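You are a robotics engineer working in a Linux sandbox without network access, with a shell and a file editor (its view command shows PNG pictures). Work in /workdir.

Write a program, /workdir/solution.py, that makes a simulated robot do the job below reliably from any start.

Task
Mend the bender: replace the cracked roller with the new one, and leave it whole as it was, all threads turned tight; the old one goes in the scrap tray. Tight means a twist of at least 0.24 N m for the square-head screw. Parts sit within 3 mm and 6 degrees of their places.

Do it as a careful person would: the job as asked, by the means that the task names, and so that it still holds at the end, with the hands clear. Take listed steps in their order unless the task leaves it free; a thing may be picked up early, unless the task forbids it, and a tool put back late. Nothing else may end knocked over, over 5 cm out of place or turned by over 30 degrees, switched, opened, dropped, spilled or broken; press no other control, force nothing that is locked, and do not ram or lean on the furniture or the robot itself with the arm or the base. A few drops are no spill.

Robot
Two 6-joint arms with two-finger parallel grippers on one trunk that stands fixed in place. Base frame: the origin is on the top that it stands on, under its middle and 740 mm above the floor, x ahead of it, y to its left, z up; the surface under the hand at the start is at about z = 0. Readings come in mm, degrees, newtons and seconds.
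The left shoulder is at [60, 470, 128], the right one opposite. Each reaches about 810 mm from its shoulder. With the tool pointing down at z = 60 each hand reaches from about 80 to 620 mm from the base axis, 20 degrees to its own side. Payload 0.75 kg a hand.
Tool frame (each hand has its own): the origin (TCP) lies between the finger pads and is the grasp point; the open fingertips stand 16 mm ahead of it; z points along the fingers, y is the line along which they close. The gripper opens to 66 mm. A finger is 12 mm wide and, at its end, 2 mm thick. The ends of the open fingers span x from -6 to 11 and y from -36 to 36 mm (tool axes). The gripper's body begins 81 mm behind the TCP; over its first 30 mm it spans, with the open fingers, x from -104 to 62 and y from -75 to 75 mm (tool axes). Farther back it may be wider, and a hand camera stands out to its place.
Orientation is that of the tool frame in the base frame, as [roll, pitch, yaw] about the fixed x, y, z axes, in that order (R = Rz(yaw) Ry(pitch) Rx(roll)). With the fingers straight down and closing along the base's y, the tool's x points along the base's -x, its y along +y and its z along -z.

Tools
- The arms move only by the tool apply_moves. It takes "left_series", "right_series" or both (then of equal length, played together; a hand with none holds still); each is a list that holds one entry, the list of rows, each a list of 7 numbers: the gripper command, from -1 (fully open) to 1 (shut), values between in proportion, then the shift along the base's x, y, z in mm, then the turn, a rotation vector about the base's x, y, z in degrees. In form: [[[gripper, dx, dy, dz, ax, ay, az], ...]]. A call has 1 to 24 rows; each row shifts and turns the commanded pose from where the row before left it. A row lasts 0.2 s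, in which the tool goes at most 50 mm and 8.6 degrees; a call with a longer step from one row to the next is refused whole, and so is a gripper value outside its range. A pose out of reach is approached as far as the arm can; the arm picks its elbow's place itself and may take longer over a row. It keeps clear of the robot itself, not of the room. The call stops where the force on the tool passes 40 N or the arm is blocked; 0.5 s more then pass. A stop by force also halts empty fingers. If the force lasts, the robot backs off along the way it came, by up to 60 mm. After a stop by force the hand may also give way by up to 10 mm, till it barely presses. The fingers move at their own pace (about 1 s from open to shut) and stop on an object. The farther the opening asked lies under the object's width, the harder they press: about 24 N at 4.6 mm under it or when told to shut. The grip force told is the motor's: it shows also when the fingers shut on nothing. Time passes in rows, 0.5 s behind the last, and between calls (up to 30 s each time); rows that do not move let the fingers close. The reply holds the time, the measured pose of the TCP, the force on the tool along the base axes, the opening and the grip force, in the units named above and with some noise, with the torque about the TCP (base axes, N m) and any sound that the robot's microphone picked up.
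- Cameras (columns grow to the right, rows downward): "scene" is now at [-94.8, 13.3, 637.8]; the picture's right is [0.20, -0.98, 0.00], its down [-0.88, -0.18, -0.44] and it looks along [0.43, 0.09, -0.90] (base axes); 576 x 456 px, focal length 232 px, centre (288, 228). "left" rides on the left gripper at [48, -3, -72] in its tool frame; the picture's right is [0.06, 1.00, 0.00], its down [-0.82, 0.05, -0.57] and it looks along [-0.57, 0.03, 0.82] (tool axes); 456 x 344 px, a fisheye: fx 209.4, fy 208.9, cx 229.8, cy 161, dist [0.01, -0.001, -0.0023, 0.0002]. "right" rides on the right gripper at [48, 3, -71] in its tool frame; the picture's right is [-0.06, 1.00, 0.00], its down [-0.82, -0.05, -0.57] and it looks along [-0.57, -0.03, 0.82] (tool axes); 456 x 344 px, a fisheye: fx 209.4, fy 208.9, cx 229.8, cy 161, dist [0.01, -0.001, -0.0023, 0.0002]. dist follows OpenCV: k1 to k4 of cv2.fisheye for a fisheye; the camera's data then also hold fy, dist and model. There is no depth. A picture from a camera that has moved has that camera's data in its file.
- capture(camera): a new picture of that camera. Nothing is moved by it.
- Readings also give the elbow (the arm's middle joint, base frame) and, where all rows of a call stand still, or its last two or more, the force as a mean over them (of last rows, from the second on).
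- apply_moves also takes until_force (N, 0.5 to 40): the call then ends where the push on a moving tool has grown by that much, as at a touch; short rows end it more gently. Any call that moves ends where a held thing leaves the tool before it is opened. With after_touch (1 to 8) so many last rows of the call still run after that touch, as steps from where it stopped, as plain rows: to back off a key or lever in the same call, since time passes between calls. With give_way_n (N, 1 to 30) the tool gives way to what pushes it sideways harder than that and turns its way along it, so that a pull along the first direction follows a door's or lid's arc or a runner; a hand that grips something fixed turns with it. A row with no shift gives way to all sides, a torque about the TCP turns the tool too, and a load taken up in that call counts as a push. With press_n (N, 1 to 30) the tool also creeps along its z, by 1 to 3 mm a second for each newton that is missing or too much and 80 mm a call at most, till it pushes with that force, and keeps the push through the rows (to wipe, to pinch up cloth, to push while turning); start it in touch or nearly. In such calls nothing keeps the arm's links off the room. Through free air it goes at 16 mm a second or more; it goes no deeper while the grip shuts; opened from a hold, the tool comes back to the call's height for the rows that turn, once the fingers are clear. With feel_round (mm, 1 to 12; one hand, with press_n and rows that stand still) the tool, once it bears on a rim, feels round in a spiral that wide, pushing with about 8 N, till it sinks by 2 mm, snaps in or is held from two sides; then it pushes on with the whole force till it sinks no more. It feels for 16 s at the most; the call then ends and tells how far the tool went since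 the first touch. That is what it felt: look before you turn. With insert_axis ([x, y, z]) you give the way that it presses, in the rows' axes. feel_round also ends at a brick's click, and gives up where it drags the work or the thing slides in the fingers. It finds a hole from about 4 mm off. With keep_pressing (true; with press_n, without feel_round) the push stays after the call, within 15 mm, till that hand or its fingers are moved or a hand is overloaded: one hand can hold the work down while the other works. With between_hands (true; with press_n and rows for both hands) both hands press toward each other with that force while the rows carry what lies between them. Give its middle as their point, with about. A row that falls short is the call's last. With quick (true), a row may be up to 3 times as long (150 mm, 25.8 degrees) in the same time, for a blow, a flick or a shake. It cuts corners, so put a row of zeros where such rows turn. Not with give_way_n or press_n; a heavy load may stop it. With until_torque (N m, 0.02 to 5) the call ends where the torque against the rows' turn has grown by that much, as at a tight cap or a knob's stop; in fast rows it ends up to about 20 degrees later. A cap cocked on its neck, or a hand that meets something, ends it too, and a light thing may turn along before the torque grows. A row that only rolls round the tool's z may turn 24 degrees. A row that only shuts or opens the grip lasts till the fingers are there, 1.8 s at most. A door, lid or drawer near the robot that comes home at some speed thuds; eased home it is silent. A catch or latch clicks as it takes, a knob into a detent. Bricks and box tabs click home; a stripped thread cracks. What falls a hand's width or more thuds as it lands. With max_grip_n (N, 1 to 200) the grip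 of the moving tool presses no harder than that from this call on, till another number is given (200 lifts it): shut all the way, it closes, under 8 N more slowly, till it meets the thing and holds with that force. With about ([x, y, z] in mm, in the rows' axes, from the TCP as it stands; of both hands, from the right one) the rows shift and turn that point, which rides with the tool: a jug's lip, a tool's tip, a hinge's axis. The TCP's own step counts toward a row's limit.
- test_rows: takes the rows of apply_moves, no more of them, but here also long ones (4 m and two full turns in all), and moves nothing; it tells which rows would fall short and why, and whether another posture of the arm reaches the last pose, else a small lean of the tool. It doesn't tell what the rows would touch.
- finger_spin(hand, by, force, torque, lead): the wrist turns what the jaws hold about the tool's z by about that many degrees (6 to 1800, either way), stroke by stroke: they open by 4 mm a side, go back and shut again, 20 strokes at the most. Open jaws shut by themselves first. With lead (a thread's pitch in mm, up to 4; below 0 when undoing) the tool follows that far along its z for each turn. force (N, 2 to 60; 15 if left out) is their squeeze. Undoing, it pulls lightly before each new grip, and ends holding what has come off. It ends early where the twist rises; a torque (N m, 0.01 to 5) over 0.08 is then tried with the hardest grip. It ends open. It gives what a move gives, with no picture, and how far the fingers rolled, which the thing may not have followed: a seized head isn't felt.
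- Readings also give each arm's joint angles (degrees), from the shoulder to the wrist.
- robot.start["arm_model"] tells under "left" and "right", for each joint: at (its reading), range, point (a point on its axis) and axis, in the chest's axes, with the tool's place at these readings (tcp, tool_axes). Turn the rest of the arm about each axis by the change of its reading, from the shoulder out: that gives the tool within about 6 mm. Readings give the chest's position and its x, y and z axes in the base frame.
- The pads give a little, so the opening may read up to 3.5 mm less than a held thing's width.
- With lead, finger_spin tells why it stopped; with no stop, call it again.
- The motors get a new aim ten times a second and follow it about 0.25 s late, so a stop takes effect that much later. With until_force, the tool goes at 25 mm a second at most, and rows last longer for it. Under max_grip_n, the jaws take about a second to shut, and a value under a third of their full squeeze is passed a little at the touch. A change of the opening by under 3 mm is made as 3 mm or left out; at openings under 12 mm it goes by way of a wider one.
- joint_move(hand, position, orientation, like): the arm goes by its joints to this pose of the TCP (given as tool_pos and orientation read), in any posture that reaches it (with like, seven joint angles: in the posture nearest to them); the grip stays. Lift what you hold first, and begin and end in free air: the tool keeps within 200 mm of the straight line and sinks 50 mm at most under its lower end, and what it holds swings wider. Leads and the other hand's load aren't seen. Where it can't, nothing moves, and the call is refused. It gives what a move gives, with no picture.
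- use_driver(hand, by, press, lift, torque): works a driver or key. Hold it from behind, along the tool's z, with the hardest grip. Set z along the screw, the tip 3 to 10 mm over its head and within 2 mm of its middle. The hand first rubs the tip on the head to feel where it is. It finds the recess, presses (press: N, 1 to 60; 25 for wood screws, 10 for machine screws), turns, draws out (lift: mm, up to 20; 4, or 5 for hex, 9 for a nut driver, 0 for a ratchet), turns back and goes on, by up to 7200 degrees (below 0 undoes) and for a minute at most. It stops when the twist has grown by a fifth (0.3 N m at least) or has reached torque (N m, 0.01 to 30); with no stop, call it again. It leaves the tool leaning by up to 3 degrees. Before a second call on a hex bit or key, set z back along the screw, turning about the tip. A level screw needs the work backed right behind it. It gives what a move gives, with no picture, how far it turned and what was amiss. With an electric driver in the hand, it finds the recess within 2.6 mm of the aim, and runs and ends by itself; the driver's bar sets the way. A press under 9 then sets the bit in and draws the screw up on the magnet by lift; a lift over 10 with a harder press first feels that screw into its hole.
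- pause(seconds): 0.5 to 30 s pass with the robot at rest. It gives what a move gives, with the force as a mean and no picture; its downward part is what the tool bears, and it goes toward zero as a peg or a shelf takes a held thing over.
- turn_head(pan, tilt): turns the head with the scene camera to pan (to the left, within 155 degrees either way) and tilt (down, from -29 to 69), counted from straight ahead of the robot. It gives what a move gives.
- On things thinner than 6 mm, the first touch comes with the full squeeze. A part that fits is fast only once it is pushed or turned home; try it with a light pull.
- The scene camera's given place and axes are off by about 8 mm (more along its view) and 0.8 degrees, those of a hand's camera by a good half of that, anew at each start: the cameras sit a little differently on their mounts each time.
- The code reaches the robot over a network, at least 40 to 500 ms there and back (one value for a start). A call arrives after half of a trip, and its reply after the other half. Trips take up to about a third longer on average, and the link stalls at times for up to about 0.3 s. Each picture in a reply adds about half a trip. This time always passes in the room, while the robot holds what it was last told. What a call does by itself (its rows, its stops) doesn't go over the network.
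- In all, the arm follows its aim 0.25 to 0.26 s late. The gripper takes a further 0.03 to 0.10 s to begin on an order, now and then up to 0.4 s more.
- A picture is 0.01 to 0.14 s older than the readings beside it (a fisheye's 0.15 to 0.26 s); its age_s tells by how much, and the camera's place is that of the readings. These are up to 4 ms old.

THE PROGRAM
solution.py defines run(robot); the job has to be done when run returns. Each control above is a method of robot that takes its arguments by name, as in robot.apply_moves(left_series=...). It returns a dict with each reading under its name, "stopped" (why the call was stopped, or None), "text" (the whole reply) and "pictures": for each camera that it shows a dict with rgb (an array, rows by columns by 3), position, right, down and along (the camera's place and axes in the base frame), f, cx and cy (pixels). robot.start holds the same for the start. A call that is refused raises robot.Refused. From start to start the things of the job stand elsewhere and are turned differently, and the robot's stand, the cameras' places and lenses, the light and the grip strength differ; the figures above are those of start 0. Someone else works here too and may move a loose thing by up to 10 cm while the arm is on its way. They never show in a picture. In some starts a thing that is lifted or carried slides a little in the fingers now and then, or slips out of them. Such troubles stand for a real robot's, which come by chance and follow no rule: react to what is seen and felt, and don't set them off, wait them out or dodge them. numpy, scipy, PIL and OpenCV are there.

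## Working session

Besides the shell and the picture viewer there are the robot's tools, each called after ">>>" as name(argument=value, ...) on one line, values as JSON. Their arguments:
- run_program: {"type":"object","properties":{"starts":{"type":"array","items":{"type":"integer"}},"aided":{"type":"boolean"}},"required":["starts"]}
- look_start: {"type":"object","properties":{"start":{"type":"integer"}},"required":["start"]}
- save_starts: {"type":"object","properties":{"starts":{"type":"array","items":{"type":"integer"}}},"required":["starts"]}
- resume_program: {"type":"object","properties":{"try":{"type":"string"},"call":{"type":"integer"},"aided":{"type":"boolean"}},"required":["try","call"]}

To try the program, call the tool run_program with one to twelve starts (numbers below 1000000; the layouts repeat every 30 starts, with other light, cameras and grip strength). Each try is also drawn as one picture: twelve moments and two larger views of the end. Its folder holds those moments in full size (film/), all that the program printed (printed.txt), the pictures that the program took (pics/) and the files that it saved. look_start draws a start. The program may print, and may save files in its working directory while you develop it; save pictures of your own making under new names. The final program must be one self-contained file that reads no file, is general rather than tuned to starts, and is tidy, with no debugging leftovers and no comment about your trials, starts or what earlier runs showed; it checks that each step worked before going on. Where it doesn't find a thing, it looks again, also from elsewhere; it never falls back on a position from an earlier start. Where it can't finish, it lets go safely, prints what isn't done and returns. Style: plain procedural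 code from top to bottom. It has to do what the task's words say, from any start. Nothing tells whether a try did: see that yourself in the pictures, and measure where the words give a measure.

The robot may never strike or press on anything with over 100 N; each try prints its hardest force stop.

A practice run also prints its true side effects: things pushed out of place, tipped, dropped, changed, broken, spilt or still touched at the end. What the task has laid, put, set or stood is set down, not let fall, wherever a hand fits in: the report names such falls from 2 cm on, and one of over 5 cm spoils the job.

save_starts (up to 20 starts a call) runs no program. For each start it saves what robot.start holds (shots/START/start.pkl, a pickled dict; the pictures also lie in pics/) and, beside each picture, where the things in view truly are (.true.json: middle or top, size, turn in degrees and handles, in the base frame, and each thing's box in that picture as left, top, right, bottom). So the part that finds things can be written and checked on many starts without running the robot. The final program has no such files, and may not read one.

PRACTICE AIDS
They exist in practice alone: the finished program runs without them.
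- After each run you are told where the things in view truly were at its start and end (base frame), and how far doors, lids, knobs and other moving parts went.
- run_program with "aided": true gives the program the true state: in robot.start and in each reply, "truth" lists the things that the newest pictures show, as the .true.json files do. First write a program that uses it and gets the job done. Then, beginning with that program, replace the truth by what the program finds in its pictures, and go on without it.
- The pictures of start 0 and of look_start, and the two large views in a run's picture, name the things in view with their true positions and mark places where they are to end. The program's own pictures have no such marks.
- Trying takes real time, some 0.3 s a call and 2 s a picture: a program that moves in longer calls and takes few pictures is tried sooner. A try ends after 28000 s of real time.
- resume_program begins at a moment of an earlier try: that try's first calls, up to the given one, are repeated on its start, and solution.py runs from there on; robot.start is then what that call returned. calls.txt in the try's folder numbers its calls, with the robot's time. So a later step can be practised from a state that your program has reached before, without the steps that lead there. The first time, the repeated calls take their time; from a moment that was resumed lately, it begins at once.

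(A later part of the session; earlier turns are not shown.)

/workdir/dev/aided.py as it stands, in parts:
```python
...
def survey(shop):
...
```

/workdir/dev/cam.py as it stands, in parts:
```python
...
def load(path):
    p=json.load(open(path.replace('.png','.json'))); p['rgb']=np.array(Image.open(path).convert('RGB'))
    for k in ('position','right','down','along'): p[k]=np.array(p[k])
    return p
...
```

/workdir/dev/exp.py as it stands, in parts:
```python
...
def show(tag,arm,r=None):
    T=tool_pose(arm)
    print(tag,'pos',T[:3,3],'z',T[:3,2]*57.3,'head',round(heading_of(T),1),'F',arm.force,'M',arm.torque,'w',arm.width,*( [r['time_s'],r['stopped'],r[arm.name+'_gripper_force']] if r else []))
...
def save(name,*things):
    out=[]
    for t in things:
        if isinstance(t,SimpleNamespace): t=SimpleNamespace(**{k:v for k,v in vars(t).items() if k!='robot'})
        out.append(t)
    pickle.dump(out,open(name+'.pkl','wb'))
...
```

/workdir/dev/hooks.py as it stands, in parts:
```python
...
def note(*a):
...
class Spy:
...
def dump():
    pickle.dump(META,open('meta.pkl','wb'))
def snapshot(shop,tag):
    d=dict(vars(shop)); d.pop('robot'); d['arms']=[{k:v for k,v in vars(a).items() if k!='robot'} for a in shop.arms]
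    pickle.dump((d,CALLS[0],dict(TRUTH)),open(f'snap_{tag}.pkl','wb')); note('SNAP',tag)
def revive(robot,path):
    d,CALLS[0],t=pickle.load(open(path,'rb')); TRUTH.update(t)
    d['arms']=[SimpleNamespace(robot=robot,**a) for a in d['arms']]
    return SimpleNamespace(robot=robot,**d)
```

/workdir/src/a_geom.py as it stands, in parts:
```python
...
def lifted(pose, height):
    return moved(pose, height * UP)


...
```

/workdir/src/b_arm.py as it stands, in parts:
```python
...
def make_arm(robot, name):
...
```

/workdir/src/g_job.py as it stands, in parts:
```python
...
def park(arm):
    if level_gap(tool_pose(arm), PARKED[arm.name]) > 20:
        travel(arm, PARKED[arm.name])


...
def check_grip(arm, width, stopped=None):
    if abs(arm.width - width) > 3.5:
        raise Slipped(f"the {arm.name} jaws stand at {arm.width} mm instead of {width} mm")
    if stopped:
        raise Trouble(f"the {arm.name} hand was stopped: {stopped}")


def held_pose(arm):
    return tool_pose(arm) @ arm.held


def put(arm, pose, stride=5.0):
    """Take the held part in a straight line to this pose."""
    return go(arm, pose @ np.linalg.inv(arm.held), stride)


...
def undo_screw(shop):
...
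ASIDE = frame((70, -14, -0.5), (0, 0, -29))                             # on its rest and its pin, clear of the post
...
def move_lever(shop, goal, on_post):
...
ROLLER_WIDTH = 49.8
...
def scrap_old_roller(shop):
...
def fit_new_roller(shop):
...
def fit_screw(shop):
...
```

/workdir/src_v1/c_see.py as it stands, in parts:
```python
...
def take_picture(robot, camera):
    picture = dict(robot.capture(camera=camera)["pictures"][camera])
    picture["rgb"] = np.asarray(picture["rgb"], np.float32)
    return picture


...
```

```bash
cd /workdir && cat src/g_job.py; cat solution.py; cat dev/aided.py dev/hooks.py dev/lib.py
```

```text
# ---------------------------------------------------------------- handling

POST_TOP = 47.0
PARKED = {"left": pointing_down((230, 400, 230), 180), "right": pointing_down((230, -400, 230), 180)}


def park(arm):
    if level_gap(tool_pose(arm), PARKED[arm.name]) > 20:
        travel(arm, PARKED[arm.name])


def use(shop, arm):
    """Send the other arm out of the way."""
    for other in shop.arms:
        if other is not arm:
            park(other)
    return arm


def nearest_arm(shop, pose):
    return min(shop.arms, key=lambda arm: np.linalg.norm((arm.points[1] - pose[:3, 3])[:2]))


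def check_grip(arm, width, stopped=None):
    if abs(arm.width - width) > 3.5:
        raise Slipped(f"the {arm.name} jaws stand at {arm.width} mm instead of {width} mm")
    if stopped:
        raise Trouble(f"the {arm.name} hand was stopped: {stopped}")


def held_pose(arm):
    return tool_pose(arm) @ arm.held


def put(arm, pose, stride=5.0):
    """Take the held part in a straight line to this pose."""
    return go(arm, pose @ np.linalg.inv(arm.held), stride)


def let_go(arm, width, height=30.0):
    set_jaws(arm, width)
    arm.held = None
    go(arm, lifted(tool_pose(arm), height), 8.0)


# ---------------------------------------------------------------- the screw

PITCH = 1.25
HEAD_WIDTH = 10.8           # what the jaws read on the square head's flats
TIGHT_GRIP = 76.0           # the TCP's height on the head of the tight screw
LOOSE_GRIP = 81.5           # and on the head of the loose one


def screw_grip(shop, heading, height, aside=0.0):
    return shop.bench @ pointing_down((0, 0, height), heading) @ frame((-aside, 0, 0))


def stroke_ends(shop, arm):
    """The least and the greatest heading over the screw that the wrist allows, a multiple of 90 degrees apart."""
    wrist = posture(arm, screw_grip(shop, 180 - heading_of(shop.bench), 100))[5]
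    way = np.sign(forward(arm, arm.joints)[1][5, 5])
    headings = [h for h in range(-360, 721, 90) if abs(wrist + way * (h - 180 + heading_of(shop.bench))) < 166]
    return headings[0], headings[-1]


def come_down_on_screw(shop, arm, heading, height, aside, tolerance):
    pose = screw_grip(shop, heading, height, aside)
    hover = lifted(pose, 97 - height)
    set_jaws(arm, 30)
    for _ in range(4):
        settle(arm, hover)
        look(shop, arm)
        if level_gap(tool_pose(arm), hover) > tolerance:
            settle_within(arm, hover, tolerance)
        go(arm, pose, 5.0)
        if level_gap(tool_pose(arm), pose) < tolerance + 0.4 and abs(tool_pose(arm)[2, 3] - pose[2, 3]) < 2.0:
            return
        go(arm, hover, 8.0)
    go(arm, pose, 5.0)


def comes_up(arm):
    """Pull lightly at the screw: whether it comes."""
    start = tool_pose(arm)
    for pull in (4.0, 8.0):
        go(arm, lifted(start, pull), 4.0)
        if tool_pose(arm)[2, 3] > start[2, 3] + 2.5:
            return True
    return False


def undo_screw(shop):
    arm = use(shop, nearest_arm(shop, shop.bench))
    first, last = stroke_ends(shop, arm)
    travel(arm, screw_grip(shop, first, 130))
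    look(shop, arm, search=True)
    come_down_on_screw(shop, arm, first, TIGHT_GRIP, 0.5, 1.2)
    turned = 0.0
    while turned < 12 * 360:
        set_jaws(arm, 0)
        roll(arm, last - first, PITCH * (last - first) / 360)
        turned += last - first
        height = min(LOOSE_GRIP, TIGHT_GRIP + PITCH * turned / 360)
        note('undo', turned, arm)
        if turned > 4 * 360 and comes_up(arm):
            roll(arm, -1, -2.0)
            go(arm, screw_grip(shop, last, height - 2), 3.0)
            let_go(arm, 30, 20)
            return
        set_jaws(arm, 32)
        roll(arm, first - last)
        go(arm, screw_grip(shop, first, height), 4.0)
    raise Trouble("the screw does not come out")


# ---------------------------------------------------------------- the lever

BAR_WIDTH = 21.7
LEVER_GRIP = pointing_down((0, -75, 51), 270) @ frame((-2, 0, 0))       # in the lever's axes
ASIDE = frame((70, -14, -0.5), (0, 0, -29))                             # on its rest and its pin, clear of the post


def take_lever(shop, arm):
    grip = shop.lever @ LEVER_GRIP
    set_jaws(arm, 48)
    settle_within(arm, lifted(grip, 22), 2.0)
    go(arm, grip, 6.0)
    check_grip(arm, BAR_WIDTH, set_jaws(arm, 0))
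    arm.held = np.linalg.inv(tool_pose(arm)) @ shop.lever
    see_held_lever(shop, arm)


def raise_lever(shop, arm):
    """Lift the lever level till its eye is above the post."""
    start = held_pose(arm)
    for extra in (0, 5, 10):
        check_grip(arm, BAR_WIDTH, put(arm, frame((*start[:2, 3], 20 + extra), (0, 0, heading_of(start)))))
        see_held_lever(shop, arm)
        if held_pose(arm)[2, 3] > 17:
            return
    raise Trouble("the lever does not come off the post")


def move_lever(shop, goal, on_post):
    for _ in range(6):
        arm = use(shop, nearest_arm(shop, shop.lever @ LEVER_GRIP))
        find_lever(shop, arm)
        slack = (1.8, 1.5) if on_post else (12, 10)
        if (level_gap(shop.lever, goal) < slack[0] and abs(wrap(heading_of(shop.lever) - heading_of(goal))) < slack[1]
                and shop.lever[2, 3] < 4):
            return
        try:
            take_lever(shop, arm)
            raise_lever(shop, arm)
            check_grip(arm, BAR_WIDTH, put(arm, lifted(goal, 21), 10.0))
            if on_post:
                lower_over_post(shop, arm, goal, 13, BAR_WIDTH, see_held_lever)
            else:
                check_grip(arm, BAR_WIDTH, put(arm, lifted(goal, -3)))
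        except Slipped as slip:
            print("The lever slipped:", slip)
        shop.lever = shop.lever if arm.held is None else held_pose(arm)
        let_go(arm, 48)
    raise Trouble("the lever is not where it should be")


NUDGES = [(0, 0, 0), (0, 0, 0), *(2.0 * outward(np.arange(0.0, 360, 60))), *(4.0 * outward(np.arange(15.0, 360, 45)))]


def lower_over_post(shop, arm, seat, depth, width, see_held):
    """Line the held part's bore up with the post and take it down to its seat, which is so deep under the post's top."""
    for nudge in NUDGES:
        target = moved(seat, nudge)
        hover = lifted(target, depth + 4.5)
        for _ in range(5):
            check_grip(arm, width, settle(arm, hover @ np.linalg.inv(arm.held)))
            see_held(shop, arm)
            note('hover', (held_pose(arm) - hover)[:3, 3], turn_between(hover, held_pose(arm)))
            if level_gap(held_pose(arm), hover) < 1.0 and np.linalg.norm(turn_between(hover, held_pose(arm))) < 1.5:
                break
        check_grip(arm, width, put(arm, lifted(target, depth - 8), 4.0))
        see_held(shop, arm)
        note('mouth', (held_pose(arm) - seat)[:3, 3], arm)
        if held_pose(arm)[2, 3] < seat[2, 3] + depth - 3:
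            for push in (3, 8):
                check_grip(arm, width, put(arm, lifted(target, -push)))
                note('seat', (held_pose(arm) - seat)[:3, 3], arm)
                if held_pose(arm)[2, 3] < seat[2, 3] + 2:
                    return
            return
        check_grip(arm, width, put(arm, lifted(hover, 2)))
    raise Trouble("the part does not go over the post")


# ---------------------------------------------------------------- the rollers

ROLLER_WIDTH = 49.8
ROLLER_POINTS = np.vstack([25 * outward(np.arange(0.0, 360, 45)), np.zeros(3)])


def roller_grips(pose):
    return [pointing_down(pose[:3, 3] + 23 * UP, heading) @ frame((-2, 0, 0)) for heading in range(0, 360, 15)]


def take_roller(shop, arm, age, grip):
    set_jaws(arm, OPENING)
    settle_within(arm, lifted(grip, 26), 2.0)
    go(arm, grip, 6.0)
    check_grip(arm, ROLLER_WIDTH, set_jaws(arm, 0))
    arm.held = np.linalg.inv(tool_pose(arm)) @ shop.rollers[age]
    see_held_roller(shop, arm)


def carry_roller(shop, arm, age, end):
    """Lift the roller and carry it to just over this tool pose."""
    points = np.vstack([hand_points(ROLLER_WIDTH), carry(arm.held, ROLLER_POINTS)])
    way = low_way(arm, end, points, obstacles(shop, without=[age]))
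    for extra in (0, 6):
        check_grip(arm, ROLLER_WIDTH, go(arm, lifted(way[0], extra), 6.0))
        if tool_pose(arm)[2, 3] > way[0][2, 3] - 6:
            break
    try:
        check_grip(arm, ROLLER_WIDTH, follow(arm, way_through(arm, way[1:])))
    finally:
        shop.rollers[age] = frame(held_pose(arm)[:3, 3] * (1, 1, 0))


def set_roller_down(shop, arm, age, place):
    """Lower the roller till it stands."""
    see_held_roller(shop, arm)
    place = frame(place[:3, 3], (0, 0, heading_of(held_pose(arm))))
    check_grip(arm, ROLLER_WIDTH, put(arm, lifted(place, 10)))
    for depth in range(3, 20, 5):
        before = tool_pose(arm)[2, 3]
        check_grip(arm, ROLLER_WIDTH, put(arm, lifted(place, -depth), 4.0))
        if depth > 3 and tool_pose(arm)[2, 3] > before - 1.0:
            break
    shop.rollers[age] = place
    let_go(arm, 62, 40)


def hand_over_place(shop, age, giver, taker, goal):
    """A free place on the table that both arms reach, near the way to the goal."""
    things, here = obstacles(shop, without=[age]), shop.rollers[age]
    places = [frame((x, y, 0)) for x in range(110, 400, 20) for y in range(-80, 81, 20)]
    for place in sorted(places, key=lambda p: level_gap(p, here) + level_gap(p, goal) + abs(p[1, 3])):
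        if elbow_room(carry(place, ROLLER_POINTS), things) > 22:
            choice = best_pose(shop, [giver], roller_grips(place), OPENING, things)
            if choice and best_pose(shop, [taker], roller_grips(place), OPENING, things):
                return place, choice[1]
    raise Trouble("there is no place to hand the roller over")


def move_roller(shop, age, goal_now, is_there, finish):
    for _ in range(8):
        arm, grip = find_roller(shop, age)
        if is_there(shop.rollers[age]):
            return
        goal = goal_now()
        things = obstacles(shop, without=[age, "post"])
        try:
            take_roller(shop, arm, age, grip)
            choice = best_pose(shop, [arm], roller_grips(goal), OPENING, things)
            if choice:
                carry_roller(shop, arm, age, choice[1])
                finish(arm)
            else:
                taker = next(other for other in shop.arms if other is not arm)
                place, end = hand_over_place(shop, age, arm, taker, goal)
                carry_roller(shop, arm, age, end)
                set_roller_down(shop, arm, age, place)
        except Slipped as slip:
            print(f"The {age} roller slipped:", slip)
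            let_go(arm, OPENING)
    raise Trouble(f"the {age} roller is not where it should be")


def scrap_old_roller(shop):
    def in_tray(pose):
        return (np.abs((np.linalg.inv(shop.tray) @ pose)[:2, 3]) < (60, 45)).all()

    def tray_floor():
        find_tray(shop)
        return lifted(shop.tray, 4)

    move_roller(shop, "old", tray_floor, in_tray, lambda arm: set_roller_down(shop, arm, "old", lifted(shop.tray, 4)))


def fit_new_roller(shop):
    seat = lifted(shop.bench, PLATE_TOP)

    def slide_on(arm):
        see_held_roller(shop, arm, search=True)
        lower_over_post(shop, arm, frame(seat[:3, 3], (0, 0, heading_of(held_pose(arm)))), 35, ROLLER_WIDTH, see_held_roller)
        shop.rollers["new"] = seat
        let_go(arm, 62, 45)

    move_roller(shop, "new", lambda: seat, lambda pose: level_gap(pose, seat) < 3 and pose[2, 3] < PLATE_TOP + 3, slide_on)


def grip_flats(shop, arm, heading, height, aside, tolerance):
    """Shut the jaws on the square head, turning them till they lie on its flats."""
    come_down_on_screw(shop, arm, heading, height, aside, tolerance)
    set_jaws(arm, 0)
    note('flats', arm)
    if arm.width > HEAD_WIDTH + 1.5:
        set_jaws(arm, 26)
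        roll(arm, -25)
        set_jaws(arm, 0)
        roll(arm, 25)
    check_grip(arm, HEAD_WIDTH)


def start_thread(shop, arm, first, last):
    for nudge in NUDGES:
        for heading in (first - 90, first):
            grip_flats(shop, arm, heading, LOOSE_GRIP + 1, 0.5, 0.7)
            if heading != first:
                let_go(arm, 30, 16)
        go(arm, lifted(tool_pose(arm), -4), 2.0)
        note('pressed', arm)
        roll(arm, last - first, -1.0, 12.0)
        note('started', arm)
        if not comes_up(arm):
            return
        go(arm, screw_grip(shop, last, LOOSE_GRIP - 1), 3.0)
        let_go(arm, 30, 16)
        roll(arm, first - 90 - last)
    raise Trouble("the screw does not take its thread")


def fit_screw(shop):
    arm = use(shop, nearest_arm(shop, shop.bench))
    last, first = stroke_ends(shop, arm)
    travel(arm, screw_grip(shop, first - 90, 130))
    look(shop, arm, search=True)
    start_thread(shop, arm, first, last)
    turned = first - last
    while turned < 12 * 360:
        set_jaws(arm, 32)
        roll(arm, first - last)
        go(arm, screw_grip(shop, first, max(TIGHT_GRIP + 1, LOOSE_GRIP - PITCH * turned / 360)), 4.0)
        set_jaws(arm, 0)
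        stopped = roll(arm, last - first, -PITCH * (first - last) / 360, 12.0, until_torque=0.15)
        note('in', turned, arm, stopped)
        turned += first - last
        if stopped:
            break
    for _ in range(5):
        heading = heading_of(np.linalg.inv(shop.bench) @ tool_pose(arm))
        let_go(arm, 30, 22)
        get_in_step(arm)
        heading = (first + last) / 2 + wrap(heading - (first + last) / 2, 90)
        travel(arm, screw_grip(shop, heading, 100))
        grip_flats(shop, arm, heading, TIGHT_GRIP + 1, 1.5, 0.8)
        for _ in range(16):
            roll(arm, -5)
            note('tight', arm)
            if arm.torque[2] > 0.42 or arm.width > HEAD_WIDTH + 2:
                break
        twist = arm.torque[2]
        roll(arm, 3)
        if twist > 0.38:
            let_go(arm, 30, 30)
            return
    raise Trouble("the screw does not come tight")


def run(robot):
    shop = SimpleNamespace(robot=robot, arms=[make_arm(robot, "left"), make_arm(robot, "right")], rollers={})
    survey(shop)
    undo_screw(shop)
    move_lever(shop, shop.bench @ ASIDE, on_post=False)
    scrap_old_roller(shop)
    fit_new_roller(shop)
    move_lever(shop, shop.bench, on_post=True)
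    fit_screw(shop)
    for arm in shop.arms:
        park(arm)
exec(open('/workdir/dev/aided.py').read())
def run(robot):
    robot=Spy(robot)
    shop = SimpleNamespace(robot=robot, arms=[make_arm(robot, "left"), make_arm(robot, "right")], rollers={})
    try:
        survey(shop)
        for tag,f in (('undo',undo_screw),('aside',lambda s:move_lever(s, s.bench @ ASIDE, on_post=False)),('old',scrap_old_roller),('new',fit_new_roller),('lever',lambda s:move_lever(s, s.bench, on_post=True)),('screw',fit_screw)):
            snapshot(shop,tag); f(shop)
        for arm in shop.arms: park(arm)
        take_picture(robot,'scene')
    finally: dump()
# truth stand-ins for the finders, and logging
exec(open('/workdir/dev/lib.py').read())
exec(open('/workdir/dev/hooks.py').read())
def truth(name): return TRUTH.get(name)
def survey(shop):
    for arm in shop.arms:
        p=dict(shop.robot.start['pictures'][arm.name]); p['rgb']=p['rgb'].astype(np.float32); arm.mount=seat_camera(arm.name,[(p,arm.width)])
        park(arm)
    shop.robot.turn_head(pan=0,tilt=66); take_picture(shop.robot,'scene')
    shop.bench=frame(np.array(truth('cracked roller')['centre'])*[1,1,0]); shop.lever=shop.bench
    k=truth('box key'); shop.key=frame(np.array(k['centre'])*[1,1,0],(0,0,k['yaw']))
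    for age in ('old','new'): shop.rollers[age]=true_roller(age)
    find_tray(shop)
def true_roller(age):
    t=truth('cracked roller' if age=='old' else 'new roller'); return frame(np.array(t['centre'])-[0,0,11])
def true_lever():
    t=truth('bending lever'); return frame(t['centre'],(0,0,t['yaw']+90))@frame((0,95.25,-32))
def find_tray(shop):
    take_picture(shop.robot,'scene'); k=truth('scrap tray'); shop.tray=frame(np.array(k['centre'])*[1,1,0],(0,0,k['yaw']))
def look(shop,arm,search=False):
    rest(arm); p=take_picture(shop.robot,arm.name)
    cam,n=find_camera(p,np.linalg.inv(shop.bench)@tool_pose(arm)@arm.mount,search)
    if n>55: arm.offset=inverse(arm,shop.bench@cam@np.linalg.inv(arm.mount),arm.joints+arm.offset)-arm.joints; arm.taught=True
    else: print('no plate',n)
    META[-1].update(camera=tool_pose(arm)@arm.mount,tool=tool_pose(arm),n=n,bench=shop.bench,width=arm.width)
    return p
def find_lever(shop,arm):
    travel(arm,lifted(shop.lever@LEVER_GRIP,65)) if level_gap(tool_pose(arm),shop.lever@LEVER_GRIP)>30 else go(arm,lifted(shop.lever@LEVER_GRIP,65))
    look(shop,arm,True); shop.lever=true_lever(); note('lever',truth('bending lever'),truth('cover disc')['centre'],truth('square-head screw')['centre'])
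def see_held_lever(shop,arm):
    look(shop,arm); arm.held=np.linalg.inv(tool_pose(arm))@true_lever(); note('held lever',truth('bending lever'))
def see_held_roller(shop,arm,search=False):
    look(shop,arm,search); r=min((true_roller(a) for a in('old','new')),key=lambda r:level_gap(r,tool_pose(arm)))
    arm.held=np.linalg.inv(tool_pose(arm))@frame(r[:3,3],(0,0,heading_of(held_pose(arm))))
def find_roller(shop,age):
    take_picture(shop.robot,'scene'); shop.rollers[age]=true_roller(age)
    arm,grip=best_pose(shop,shop.arms,roller_grips(shop.rollers[age]),OPENING,obstacles(shop,without=[age,'post']))
    use(shop,arm)
    if not hasattr(arm,'taught'):
        travel(arm,shop.bench@pointing_down((0,-130,150),270)); look(shop,arm,True)
    for h in (110,60):
        (travel if h==110 else go)(arm,lifted(grip,h)); look(shop,arm)
    shop.rollers[age]=true_roller(age); note('roller',age,truth('cracked roller' if age=='old' else 'new roller'))
    return best_pose(shop,[arm],[pointing_down(shop.rollers[age][:3,3]+23*UP,heading_of(grip))@frame((-2,0,0))],OPENING,obstacles(shop,without=[age,'post']))
# dev logging: wraps the robot, keeps truth and per-picture data
import inspect
TRUTH={}; META=[]; CALLS=[0]; NOW=[0]
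def note(*a):
    o=[]
    for x in a:
        if isinstance(x,SimpleNamespace):
            T=tool_pose(x); o.append(f"[{x.name} {T[:3,3].round(1)} z{(T[:2,2]*57.3).round(1)} h{heading_of(T):.0f} F{x.force.round(0)} M{x.torque[2]:.2f} w{x.width}]")
        elif isinstance(x,dict): o.append(f"{x.get('centre')} yaw {x.get('yaw')} tilt {x.get('tilt')}")
        elif isinstance(x,np.ndarray): o.append(str(x.round(1)))
        else: o.append(str(x))
    print(f'#{CALLS[0]} {NOW[0]:.0f}s',*o,file=LOG,flush=True)
LOG=open('log.txt','a')
class Spy:
    def __init__(s,r): s.r=r; s.start=r.start; s.Refused=r.Refused
    def __getattr__(s,n):
        f=getattr(s.r,n)
        def g(**k):
            out=f(**k); CALLS[0]+=1; NOW[0]=out.get('time_s',NOW[0])
            for t in out.get('truth',[]) or []: TRUTH[t['name']]=t
            if n=='capture':
                META.append(dict(call=CALLS[0],name=k['camera'],pic={a:(np.array(b,np.uint8) if a=='rgb' else b) for a,b in out['pictures'][k['camera']].items()},truth={t['name']:t for t in out.get('truth',[]) or []},stack=[x.function for x in inspect.stack()[1:8]]))
            if out.get('stopped'): note('STOP',n,out['stopped'])
            for l in out.get('text','').split('\n'):
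                if 'sound' in l.lower() or 'heard' in l.lower(): note('SOUND',l)
            return out
        return g
def dump():
    pickle.dump(META,open('meta.pkl','wb'))
def snapshot(shop,tag):
    d=dict(vars(shop)); d.pop('robot'); d['arms']=[{k:v for k,v in vars(a).items() if k!='robot'} for a in shop.arms]
    pickle.dump((d,CALLS[0],dict(TRUTH)),open(f'snap_{tag}.pkl','wb')); note('SNAP',tag)
def revive(robot,path):
    d,CALLS[0],t=pickle.load(open(path,'rb')); TRUTH.update(t)
    d['arms']=[SimpleNamespace(robot=robot,**a) for a in d['arms']]
    return SimpleNamespace(robot=robot,**d)
import glob as _g
for _f in sorted(_g.glob('/workdir/src/[a-y]_*.py')): exec(compile(open(_f).read(),_f,'exec'))
import pickle, json, time, os, sys
from PIL import Image
np.set_printoptions(linewidth=200,suppress=True,precision=2)
def start_of(i):
    s=pickle.load(open(f'/workdir/shots/{i}/start.pkl','rb'))
    for p in s['pictures'].values(): p['rgb']=p['rgb'].astype(np.float32)
    return s
def truth_of(i): return {t['name']:t for t in json.load(open(f'/workdir/shots/{i}/pics/000_scene.true.json'))['things']}
def loadpic(path):
    p=json.load(open(path.replace('.png','.json'))); p['rgb']=np.array(Image.open(path).convert('RGB')).astype(np.float32); return p
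```

```bash
cd /workdir && ls runs/020_start0 runs/020_start0/film; cat runs/020_start0/log.txt | cut -c1-260; sed -n 75,120p runs/020_start0/calls.txt | cut -c1-200
```

```text
runs/020_start0:
calls.txt
film
film.png
log.txt
meta.pkl
pics
printed.txt
snap_aside.pkl
snap_old.pkl
snap_undo.pkl
solution.py

runs/020_start0/film:
00_0s.png
01_10s.png
02_28s.png
03_39s.png
04_58s.png
05_75s.png
06_94s.png
07_113s.png
08_136s.png
09_152s.png
10_168s.png
11_197s.png
#7 9s SNAP undo
#25 46s undo 270.0 [left [306.5  47.2  76.7] z[0.1 0.4] h-91 F[-1.  4.  3.] M-0.09 w11.0]
#30 58s undo 540.0 [left [306.4  45.4  78.3] z[0. 0.] h-91 F[-2. -1.  2.] M-0.03 w11.0]
#35 70s undo 810.0 [left [306.6  45.5  79.7] z[ 0.  -0.1] h-91 F[ 2. -5.  2.] M0.00 w11.0]
#40 82s undo 1080.0 [left [306.6  47.   81.3] z[-0.   0.4] h-91 F[-1.  3.  0.] M-0.03 w11.0]
#45 94s undo 1350.0 [left [306.5  46.   83.3] z[-0.1  0.3] h-91 F[-1.  1.  0.] M-0.01 w11.0]
#50 106s undo 1620.0 [left [306.1  46.4  84.3] z[-0.3  0.5] h-91 F[-1.  1.  0.] M0.00 w11.0]
#55 113s SNAP aside
#60 123s lever [305.0, -50.0, 32.0] yaw -90.0 tilt 0 [305.0, 44.0, 51.0] [305.0, 45.0, 60.0]
#66 133s held lever [304.0, -50.0, 32.0] yaw -90.0 tilt 0
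#69 137s held lever [303.0, -51.0, 41.0] yaw -91.0 tilt 3
#72 141s held lever [304.0, -52.0, 52.0] yaw -90.0 tilt 4
#79 152s lever [327.0, -52.0, 32.0] yaw -119.0 tilt 1 [372.0, 31.0, 49.0] [372.0, 32.0, 53.0]
#79 152s SNAP old
#88 167s roller old [305.0, 45.0, 23.0] yaw -90.0 tilt 0
#104 197s STOP apply_moves stopped in row 4 (left hand): the force on the tool passed its limit at 41 N (the readings are from after the stop); the commanded pose is now the measured one
75 146.9 s apply_moves
76 148.7 s apply_moves
77 150.2 s apply_moves
78 151.6 s pause
79 152.0 s capture
80 153.1 s capture
81 154.8 s apply_moves
82 158.2 s apply_moves
83 161.5 s apply_moves
84 163.0 s pause
85 163.4 s capture
86 165.2 s apply_moves
87 166.6 s pause
88 167.1 s capture
89 167.7 s capture
90 169.7 s apply_moves
91 172.2 s apply_moves
92 174.1 s apply_moves
93 176.3 s apply_moves
94 177.8 s pause
95 178.2 s capture
96 181.3 s apply_moves
97 185.7 s apply_moves
98 187.1 s pause
99 187.5 s capture
100 189.7 s apply_moves
101 191.4 s apply_moves
102 192.9 s apply_moves
103 194.4 s apply_moves
104 196.6 s apply_moves
```

View /workdir/start0/pics/000_scene.png

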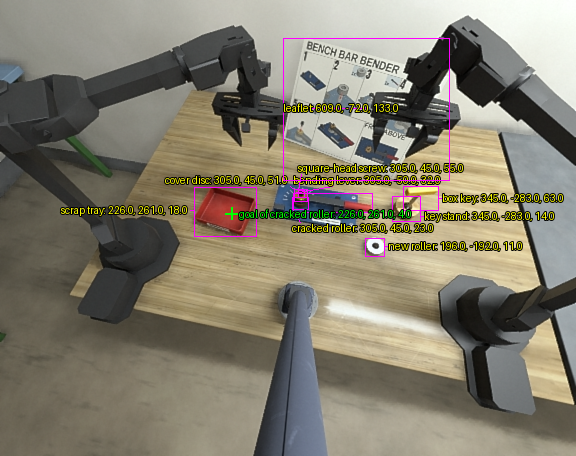

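```bash
cd /workdir && python - <<'E'
import re
s=open('src/g_job.py').read()
old=s[s.index("    check_grip(arm, ROLLER_WIDTH, put(arm, lifted(place, 10)))\n"):s.index("    shop.rollers[age] = place\n")]
new='''    check_grip(arm, ROLLER_WIDTH, put(arm, lifted(place, 10)))
    note('above', held_pose(arm)[:3, 3], arm)
    check_grip(arm, ROLLER_WIDTH, put(arm, lifted(place, -3), 4.0))
    note('down', held_pose(arm)[:3, 3], arm)
'''
s=s.replace(old,new)
open('src/g_job.py','w').write(s)
E
cat > dev/drive.py <<'E'
STEPS=(('undo',lambda s:undo_screw(s)),('aside',lambda s:move_lever(s, s.bench @ ASIDE, on_post=False)),('old',lambda s:scrap_old_roller(s)),('new',lambda s:fit_new_roller(s)),('lever',lambda s:move_lever(s, s.bench, on_post=True)),('screw',lambda s:fit_screw(s)))
def drive(robot,resume=None,tag0='undo',until=None):
    robot=Spy(robot)
    try:
        if resume: shop=revive(robot,f'/workdir/runs/{resume}/snap_{tag0}.pkl')
        else:
            shop = SimpleNamespace(robot=robot, arms=[make_arm(robot, "left"), make_arm(robot, "right")], rollers={})
            survey(shop)
        go_on=False
        for tag,f in STEPS:
            go_on=go_on or tag==tag0
            if tag==until: break
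            if go_on: snapshot(shop,tag); f(shop)
        for arm in shop.arms: park(arm)
        take_picture(robot,'scene')
        note('END')
    except Trouble as e:
        import traceback; note('TROUBLE',e,[f'{f.name}:{f.lineno}' for f in traceback.extract_tb(e.__traceback__)]); print('TROUBLE',e)
    finally: dump()
E
cat > solution.py <<'E'
exec(open('/workdir/dev/aided.py').read())
exec(open('/workdir/dev/drive.py').read())
def run(robot): drive(robot,'020_start0','old')
E
```

```text
(no output)
```

>>> resume_program(try="runs/020_start0", call=79, aided=true)

```text
start 0: the program ran to its end; ended at 629 s after 274 calls; force stops 0; side effects: bender screw is still touched; picture: runs/021_start0/film.png
truly, at the start (base frame, mm): new roller middle [196.0, -192.0, 11.0], turned 172.0 degrees; bending lever middle [305.0, -50.0, 32.0], turned -90.0 degrees; cover disc middle [305.0, 45.0, 51.0], turned -90.0 degrees; square-head screw middle [305.0, 45.0, 55.0], turned -90.0 degrees; cracked roller middle [305.0, 45.0, 23.0], turned -90.0 degrees; bender scrap top [226.0, 261.0, 4.0], turned -97.0 degrees; box key middle [345.0, -283.0, 63.0], turned -74.0 degrees; scrap tray middle [226.0, 261.0, 18.0], turned -97.0 degrees; key stand middle [345.0, -283.0, 14.0], turned -74.0 degrees; leaflet middle [609.0, -72.0, 133.0], turned -105.0 degrees
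truly, at the end (base frame, mm): new roller middle [305.0, 46.0, 23.0], turned 91.0 degrees; bending lever middle [304.0, -50.0, 32.0], turned -90.0 degrees; cover disc middle [304.0, 46.0, 51.0], turned -85.0 degrees; square-head screw middle [305.0, 45.0, 55.0], turned 69.0 degrees; cracked roller middle [225.0, 262.0, 15.0], turned -105.0 degrees; bender scrap top [226.0, 261.0, 4.0], turned -97.0 degrees; box key middle [345.0, -283.0, 63.0], turned -74.0 degrees; scrap tray middle [226.0, 261.0, 18.0], turned -97.0 degrees; key stand middle [345.0, -283.0, 14.0], turned -74.0 degrees; leaflet middle [609.0, -72.0, 133.0], turned -105.0 degrees
TROUBLE the screw does not come tight
```

```bash
cd /workdir && cat runs/021_start0/log.txt | cut -c1-200
```

```text
#79 0s SNAP old
#88 166s roller old [305.0, 45.0, 23.0] yaw -90.0 tilt 0
#100 189s above [226.3 262.4  14.5] [left [225.6 264.4  39.3] z[-1.   0.4] h135 F[ 1. -1.  1.] M-0.03 w49.6]
#101 191s down [226.2 262.6   3.8] [left [225.5 264.6  28.7] z[-0.9  0.5] h135 F[-1.  2. 16.] M0.02 w49.9]
#111 203s roller old [225.0, 262.0, 15.0] yaw -105.0 tilt 0
#111 203s SNAP new
#120 217s roller new [196.0, -192.0, 11.0] yaw 172.0 tilt 0
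#133 241s hover [ 1.  -2.  -4.5] [ 0.  -0.   0.1]
#136 246s hover [-1.  -0.  -5.5] [-0.  -0.   0.1]
#139 250s hover [ 1.  -1.  -3.5] [ 0.  -0.   0.2]
#142 254s hover [ 0.  -0.   0.5] [ 0.  -0.  -0.4]
#145 258s mouth [ 0.  1. 29.] [right [307.2  45.3  62. ] z[-0.1 -2.2] h165 F[ 7. 11. -2.] M-0.05 w48.4]
#146 261s seat [-0.1 -0.2  1.3] [right [307.   44.   34.3] z[ 0.1 -1.9] h165 F[5. 7. 4.] M-0.03 w48.4]
#157 280s roller new [305.0, 46.0, 23.0] yaw 91.0 tilt 0
#157 280s SNAP lever
#162 290s lever [327.0, -52.0, 32.0] yaw -119.0 tilt 1 [372.0, 31.0, 49.0] [372.0, 32.0, 53.0]
#168 301s held lever [325.0, -51.0, 32.0] yaw -119.0 tilt 1
#171 305s held lever [323.0, -54.0, 40.0] yaw -119.0 tilt 2
#174 308s held lever [324.0, -52.0, 54.0] yaw -119.0 tilt 2
#178 315s held lever [317.0, -57.0, 45.0] yaw -101.0 tilt 3
#178 315s hover [30.2 -8.5 -4.5] [ -0.  -0. -11.]
#181 319s held lever [299.0, -43.0, 43.0] yaw -80.0 tilt 6
#181 319s hover [-22.5   5.8  -6.5] [ 0.  0. 10.]
#184 324s held lever [301.0, -50.0, 48.0] yaw -90.0 tilt 6
#184 324s hover [-4.   0.2 -1.5] [0. 0. 0.]
#187 329s held lever [302.0, -50.0, 47.0] yaw -89.0 tilt 6
#187 329s hover [-4.7  0.2 -2.5] [0. 0. 1.]
#190 333s held lever [304.0, -50.0, 50.0] yaw -90.0 tilt 6
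#190 333s hover [-1.   0.2  0.5] [-0. -0.  0.]
#193 337s held lever [304.0, -50.0, 38.0] yaw -90.0 tilt 6
#193 337s mouth [-1.   0.2  6. ] [right [304.3 -28.8  65. ] z[-0.1 -1.2] h-90 F[ 0.  1. -4.] M0.01 w21.8]
#194 339s seat [-0.2  1.1  1.6] [right [304.6 -28.2  60.2] z[ 0.1 -0.9] h-90 F[-1.  1.  0.] M-0.09 w22.0]
#199 345s lever [304.0, -50.0, 32.0] yaw -90.0 tilt 0 [304.0, 46.0, 51.0] [304.0, 45.0, 61.0]
#199 345s SNAP screw
#218 382s flats [left [305.5  45.2  83. ] z[-0.   0.1] h180 F[-1. -0.  0.] M-0.07 w11.0]
#227 398s flats [left [305.5  45.8  82.8] z[0.1 0.1] h-90 F[ 1. -2.  1.] M-0.11 w11.0]
#228 399s pressed [left [305.5  45.9  82.6] z[ 0.2 -0.3] h-91 F[ 1. -3. 11.] M-0.10 w11.0]
#229 405s started [left [303.1  43.3  81.6] z[ 0.2 -0.4] h0 F[-3.  2.  4.] M0.05 w11.0]
#236 421s in 270 [left [303.6  43.   83. ] z[-0.2 -0.2] h1 F[ 0. -3.  4.] M0.04 w11.0] None
#241 436s in 540 [left [303.1  43.   82. ] z[-0.1  0.1] h0 F[ 0. -3.  1.] M0.01 w11.0] None
#246 452s in 810 [left [302.8  43.   80.9] z[-0.4  0.3] h0 F[ 1. -6.  1.] M0.03 w11.0] None
#251 467s in 1080 [left [302.   43.   78.7] z[-0.7  0.4] h0 F[-1. -5.  0.] M0.03 w11.0] None
#256 479s STOP apply_moves stopped in row 10 (left hand): the torque grew by the amount asked; the commanded pose is now the measured one
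#256 479s in 1350 [left [309.   43.   82.8] z[ 0.4 -0.4] h173 F[-2.  1. -0.] M-0.20 w11.0] stopped in row 10 (left hand): the torque grew by the amount asked; the commanded pose is now the measured on
#268 498s flats [left [306.1  44.9  75.3] z[-0.1  0.2] h173 F[ 1. -3.  1.] M-0.03 w11.0]
#269 500s tight [left [306.2  44.7  75.3] z[-0.1  0.1] h170 F[ 0. -3.  0.] M0.30 w11.0]
#270 501s tight [left [306.2  44.5  75.3] z[-0.1  0.1] h165 F[ 2. -4.  1.] M0.32 w11.0]
#271 502s tight [left [306.   44.3  75.1] z[-0.1  0. ] h160 F[ 0. -3.  1.] M0.41 w11.3]
#272 503s tight [left [305.8  44.2  75.1] z[-0.1  0.1] h155 F[-0. -2. -0.] M0.42 w11.9]
#273 504s tight [left [305.3  44.2  75.2] z[-0.2  0.1] h150 F[ 0. -4.  4.] M0.34 w12.8]
#274 505s tight [left [304.8  44.4  75.1] z[-0.3  0.2] h145 F[-1. -1.  4.] M0.31 w13.3]
#290 532s flats [left [305.9  44.   77.3] z[0.1 0.2] h147 F[ 2. -2. -1.] M0.09 w13.0]
#295 539s tight [left [304.9  44.4  77.4] z[0.1 0.4] h144 F[-2.  2.  0.] M0.30 w13.6]
#312 569s flats [left [305.6  43.7  77.3] z[-0.1  0. ] h145 F[-0. -2.  0.] M0.12 w13.3]
#317 576s tight [left [305.4  43.9  77.7] z[-0.2 -0. ] h142 F[-2.  0.  0.] M0.31 w13.9]
#330 596s flats [left [305.7  44.3  77.3] z[-0.1 -0.2] h144 F[ 2. -3. -0.] M0.10 w13.6]
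#335 603s tight [left [305.3  44.6  77.8] z[-0.4 -0.2] h140 F[-2.  3.  0.] M0.31 w13.9]
#347 621s flats [left [306.   43.8  77.8] z[-0.   0.1] h142 F[-2.  3. -0.] M0.06 w13.6]
#352 628s tight [left [305.9  43.6  79.1] z[-0.1  0.1] h138 F[-3.  3.  0.] M0.28 w14.2]
#353 629s TROUBLE the screw does not come tight ['drive:13', '<lambda>:1', 'fit_screw:364']
```

```bash
cd /workdir && python - <<'E'
import pickle,numpy as np
np.set_printoptions(linewidth=200,suppress=True,precision=1)
for r in ('020_start0','021_start0'):
  M=pickle.load(open(f'runs/{r}/meta.pkl','rb'))
  for m in M:
    if any('lever' in s for s in m['stack']):
        t=m['truth']; T=m.get('tool')
        print(m['call'],m['name'],m['stack'][2:4],[(t[k]['centre'],t[k].get('tilt')) for k in ('bending lever','cover disc','square-head screw') if k in t],T[:3,3],(T[:2,2]*57.3),m['n'])
E
```

```text
60 right ['find_lever', 'move_lever'] [([305.0, -50.0, 32.0], 0), ([305.0, 44.0, 51.0], 0), ([305.0, 45.0, 60.0], 0)] [302.2 -28.9 117. ] [-1.  2.] 164
66 right ['see_held_lever', 'take_lever'] [([304.0, -50.0, 32.0], 0), ([305.0, 44.0, 51.0], 0), ([305.0, 45.0, 60.0], 0)] [304.7 -26.5  49.4] [-0.2 -0.3] 77
69 right ['see_held_lever', 'raise_lever'] [([303.0, -51.0, 41.0], 3), ([305.0, 45.0, 55.0], 3), ([305.0, 45.0, 60.0], 1)] [304.  -26.5  57.8] [-0.5 -1. ] 79
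72 right ['see_held_lever', 'raise_lever'] [([304.0, -52.0, 52.0], 4), ([304.0, 44.0, 64.0], 4), ([304.0, 45.0, 69.0], 4)] [303.6 -27.3  68.1] [-0.6 -1.7] 79
79 right ['find_lever', 'move_lever'] [([327.0, -52.0, 32.0], 1), ([372.0, 31.0, 49.0], 1), ([372.0, 32.0, 53.0], 1)] [339.9 -34.  112.1] [-0.3 -0.6] 132
162 right ['find_lever', 'move_lever'] [([327.0, -52.0, 32.0], 1), ([372.0, 31.0, 49.0], 1), ([372.0, 32.0, 53.0], 1)] [338.7 -31.3 122.2] [-0.9  1.6] 138
168 right ['see_held_lever', 'take_lever'] [([325.0, -51.0, 32.0], 1), ([371.0, 32.0, 49.0], 1), ([370.0, 33.0, 53.0], 1)] [337.7 -29.8  53.5] [0.  0.3] 83
171 right ['see_held_lever', 'raise_lever'] [([323.0, -54.0, 40.0], 2), ([369.0, 29.0, 56.0], 2), ([369.0, 30.0, 60.0], 2)] [335.9 -32.3  61.4] [-0.4 -0.6] 89
174 right ['see_held_lever', 'raise_lever'] [([324.0, -52.0, 54.0], 2), ([370.0, 32.0, 70.0], 2), ([370.0, 32.0, 74.0], 2)] [337.1 -29.8  75.4] [-0.2 -0.7] 90
178 right ['see_held_lever', 'lower_over_post'] [([317.0, -57.0, 45.0], 3), ([334.0, 37.0, 61.0], 3), ([333.0, 37.0, 66.0], 3)] [321.2 -34.6  67.5] [ 0.9 -1.3] 85
181 right ['see_held_lever', 'lower_over_post'] [([299.0, -43.0, 43.0], 6), ([281.0, 49.0, 70.0], 6), ([280.0, 48.0, 75.0], 6)] [294.4 -22.9  69.7] [ 1.2 -1. ] 80
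184 right ['see_held_lever', 'lower_over_post'] [([301.0, -50.0, 48.0], 6), ([299.0, 44.0, 76.0], 6), ([297.0, 44.0, 80.0], 6)] [300.2 -29.1  75. ] [ 0.7 -1. ] 80
187 right ['see_held_lever', 'lower_over_post'] [([302.0, -50.0, 47.0], 6), ([299.0, 44.0, 75.0], 6), ([298.0, 43.0, 79.0], 6)] [301.1 -29.3  74.4] [ 0.4 -1.2] 79
190 right ['see_held_lever', 'lower_over_post'] [([304.0, -50.0, 50.0], 6), ([302.0, 43.0, 78.0], 6), ([301.0, 43.0, 82.0], 6)] [303.6 -29.3  77.3] [ 0.4 -1.3] 86
193 right ['see_held_lever', 'lower_over_post'] [([304.0, -50.0, 38.0], 6), ([302.0, 44.0, 66.0], 6), ([301.0, 44.0, 70.0], 6)] [304.3 -28.8  65. ] [-0.1 -1.2] 80
199 right ['find_lever', 'move_lever'] [([304.0, -50.0, 32.0], 0), ([304.0, 46.0, 51.0], 0), ([304.0, 45.0, 61.0], 0)] [303.2 -27.7 120.8] [0.4 0.9] 149
```

View /workdir/runs/021_start0/film.png

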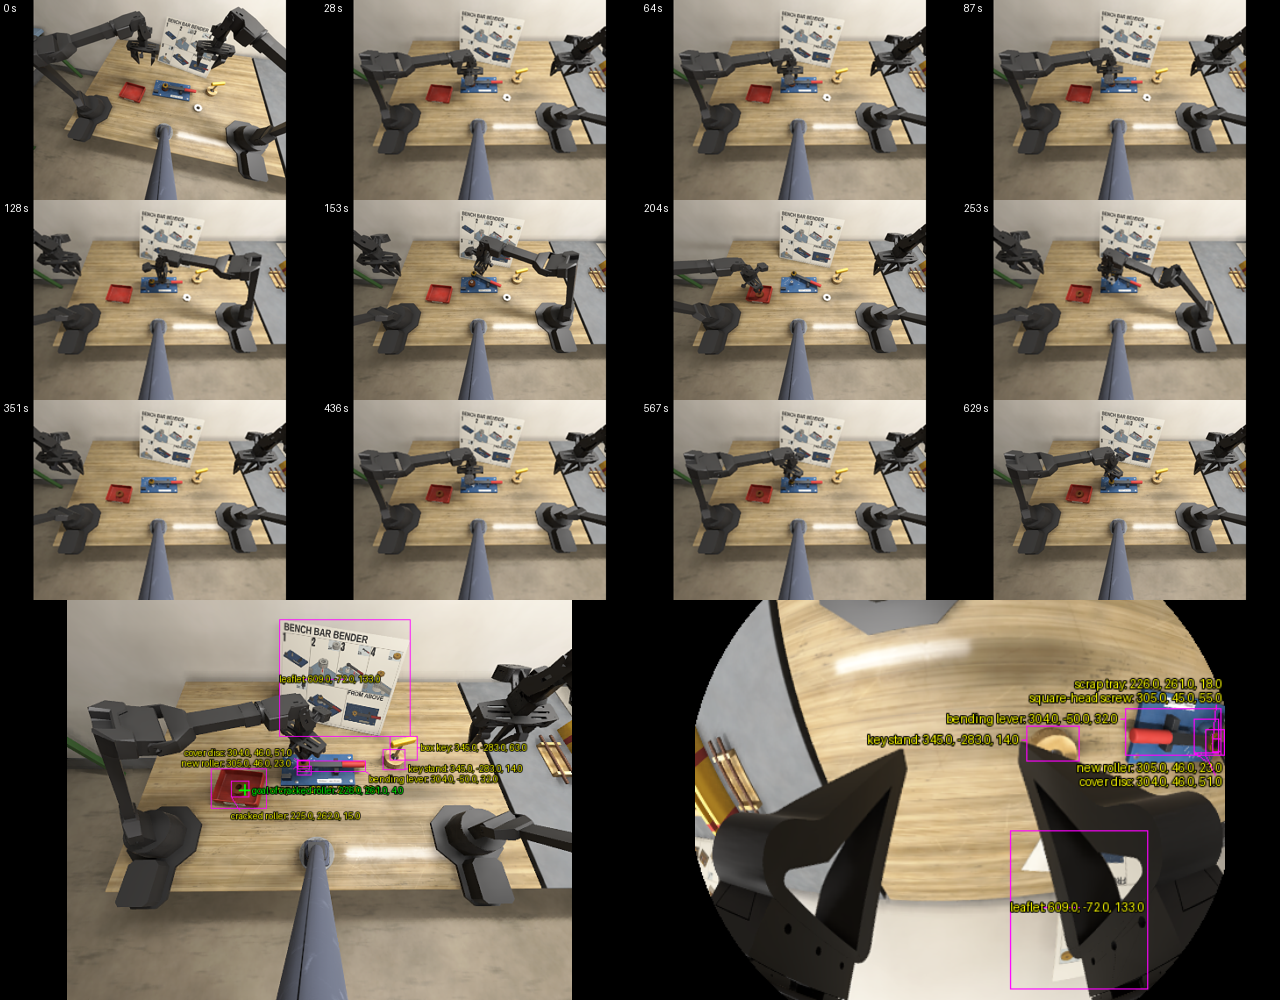

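```bash
cd /workdir && cat grips.txt | head -20; cat > dev/show.py <<'E'
# usage: show.py out cols scale run:call ...
import sys,pickle,numpy as np,cv2
from PIL import Image
out,cols,scale=sys.argv[1],int(sys.argv[2]),float(sys.argv[3]); ims=[]; C={}
for a in sys.argv[4:]:
    r,cs=a.split(':')
    M=C.setdefault(r,pickle.load(open(f'/workdir/runs/{r}/meta.pkl','rb')))
    for c in cs.split(','):
        m=[m for m in M if m['call']==int(c)][0]
        im=cv2.resize(m['pic']['rgb'],None,fx=scale,fy=scale,interpolation=cv2.INTER_CUBIC); cv2.putText(im,f'{r} {c}',(4,14),0,.45,(255,255,0),1); ims.append(im)
h=max(i.shape[0] for i in ims); w=max(i.shape[1] for i in ims); S=np.zeros((h*((len(ims)+cols-1)//cols),w*cols,3),np.uint8)
for k,i in enumerate(ims): S[k//cols*h:k//cols*h+i.shape[0],k%cols*w:k%cols*w+i.shape[1]]=i
Image.fromarray(S).save(out)
E
python - <<'E'
import pickle
M=pickle.load(open('/workdir/runs/021_start0/meta.pkl','rb'))
print([(m['call'],m['name'][0],m['stack'][2] if m['name']!='scene' else '',m.get('n')) for m in M])
E
python dev/show.py pics/v1.png 3 1.0 021_start0:85,88,95,117,120,127,142,162,168,174,190,199
```

```text
21.2 20.0 0.0 3.5
19.2 18.2 0.0 3.7
25.5 25.9 0.0 3.6
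23.5 24.9 0.0 3.6
25.4 24.3 0.0 3.1
25.3 23.7 0.0 3.2
18.9 19.5 0.0 3.1
18.3 16.6 0.0 3.5
[(80, 's', '', None), (85, 'l', 'find_roller', 159), (88, 'l', 'find_roller', 141), (89, 's', '', None), (95, 'l', 'see_held_roller', 122), (99, 'l', 'see_held_roller', 94), (104, 's', '', None), (108, 'l', 'find_roller', 76), (111, 'l', 'find_roller', 77), (112, 's', '', None), (117, 'r', 'find_roller', 171), (120, 'r', 'find_roller', 163), (126, 'r', 'see_held_roller', 108), (130, 'r', 'see_held_roller', 107), (133, 'r', 'see_held_roller', 113), (136, 'r', 'see_held_roller', 112), (139, 'r', 'see_held_roller', 111), (142, 'r', 'see_held_roller', 109), (145, 'r', 'see_held_roller', 109), (149, 's', '', None), (154, 'l', 'find_roller', 158), (157, 'l', 'find_roller', 145), (162, 'r', 'find_lever', 138), (168, 'r', 'see_held_lever', 83), (171, 'r', 'see_held_lever', 89), (174, 'r', 'see_held_lever', 90), (178, 'r', 'see_held_lever', 85), (181, 'r', 'see_held_lever', 80), (184, 'r', 'see_held_lever', 80), (187, 'r', 'see_held_lever', 79), (190, 'r', 'see_held_lever', 86), (193, 'r', 'see_held_lever', 80), (199, 'r', 'find_lever', 149), (204, 'l', 'fit_screw', 190), (208, 'l', 'come_down_on_screw', 162), (214, 'l', 'come_down_on_screw', 165), (224, 'l', 'come_down_on_screw', 97), (265, 'l', 'come_down_on_screw', 160), (284, 'l', 'come_down_on_screw', 155), (305, 'l', 'come_down_on_screw', 150), (327, 'l', 'come_down_on_screw', 149), (345, 'l', 'come_down_on_screw', 148)]Traceback (most recent call last):
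  File "/workdir/dev/show.py", line 9, in <module>
    m=[m for m in M if m['call']==int(c)][0]
      ~~~~~~~~~~~~~~~~~~~~~~~~~~~~~~~~~~~^^^
IndexError: list index out of range
```

```bash
cd /workdir && python dev/show.py pics/v1.png 3 1.0 021_start0:85,88,95,111,117,120,126,142,162,168,174,199
```

```text
(no output)
```

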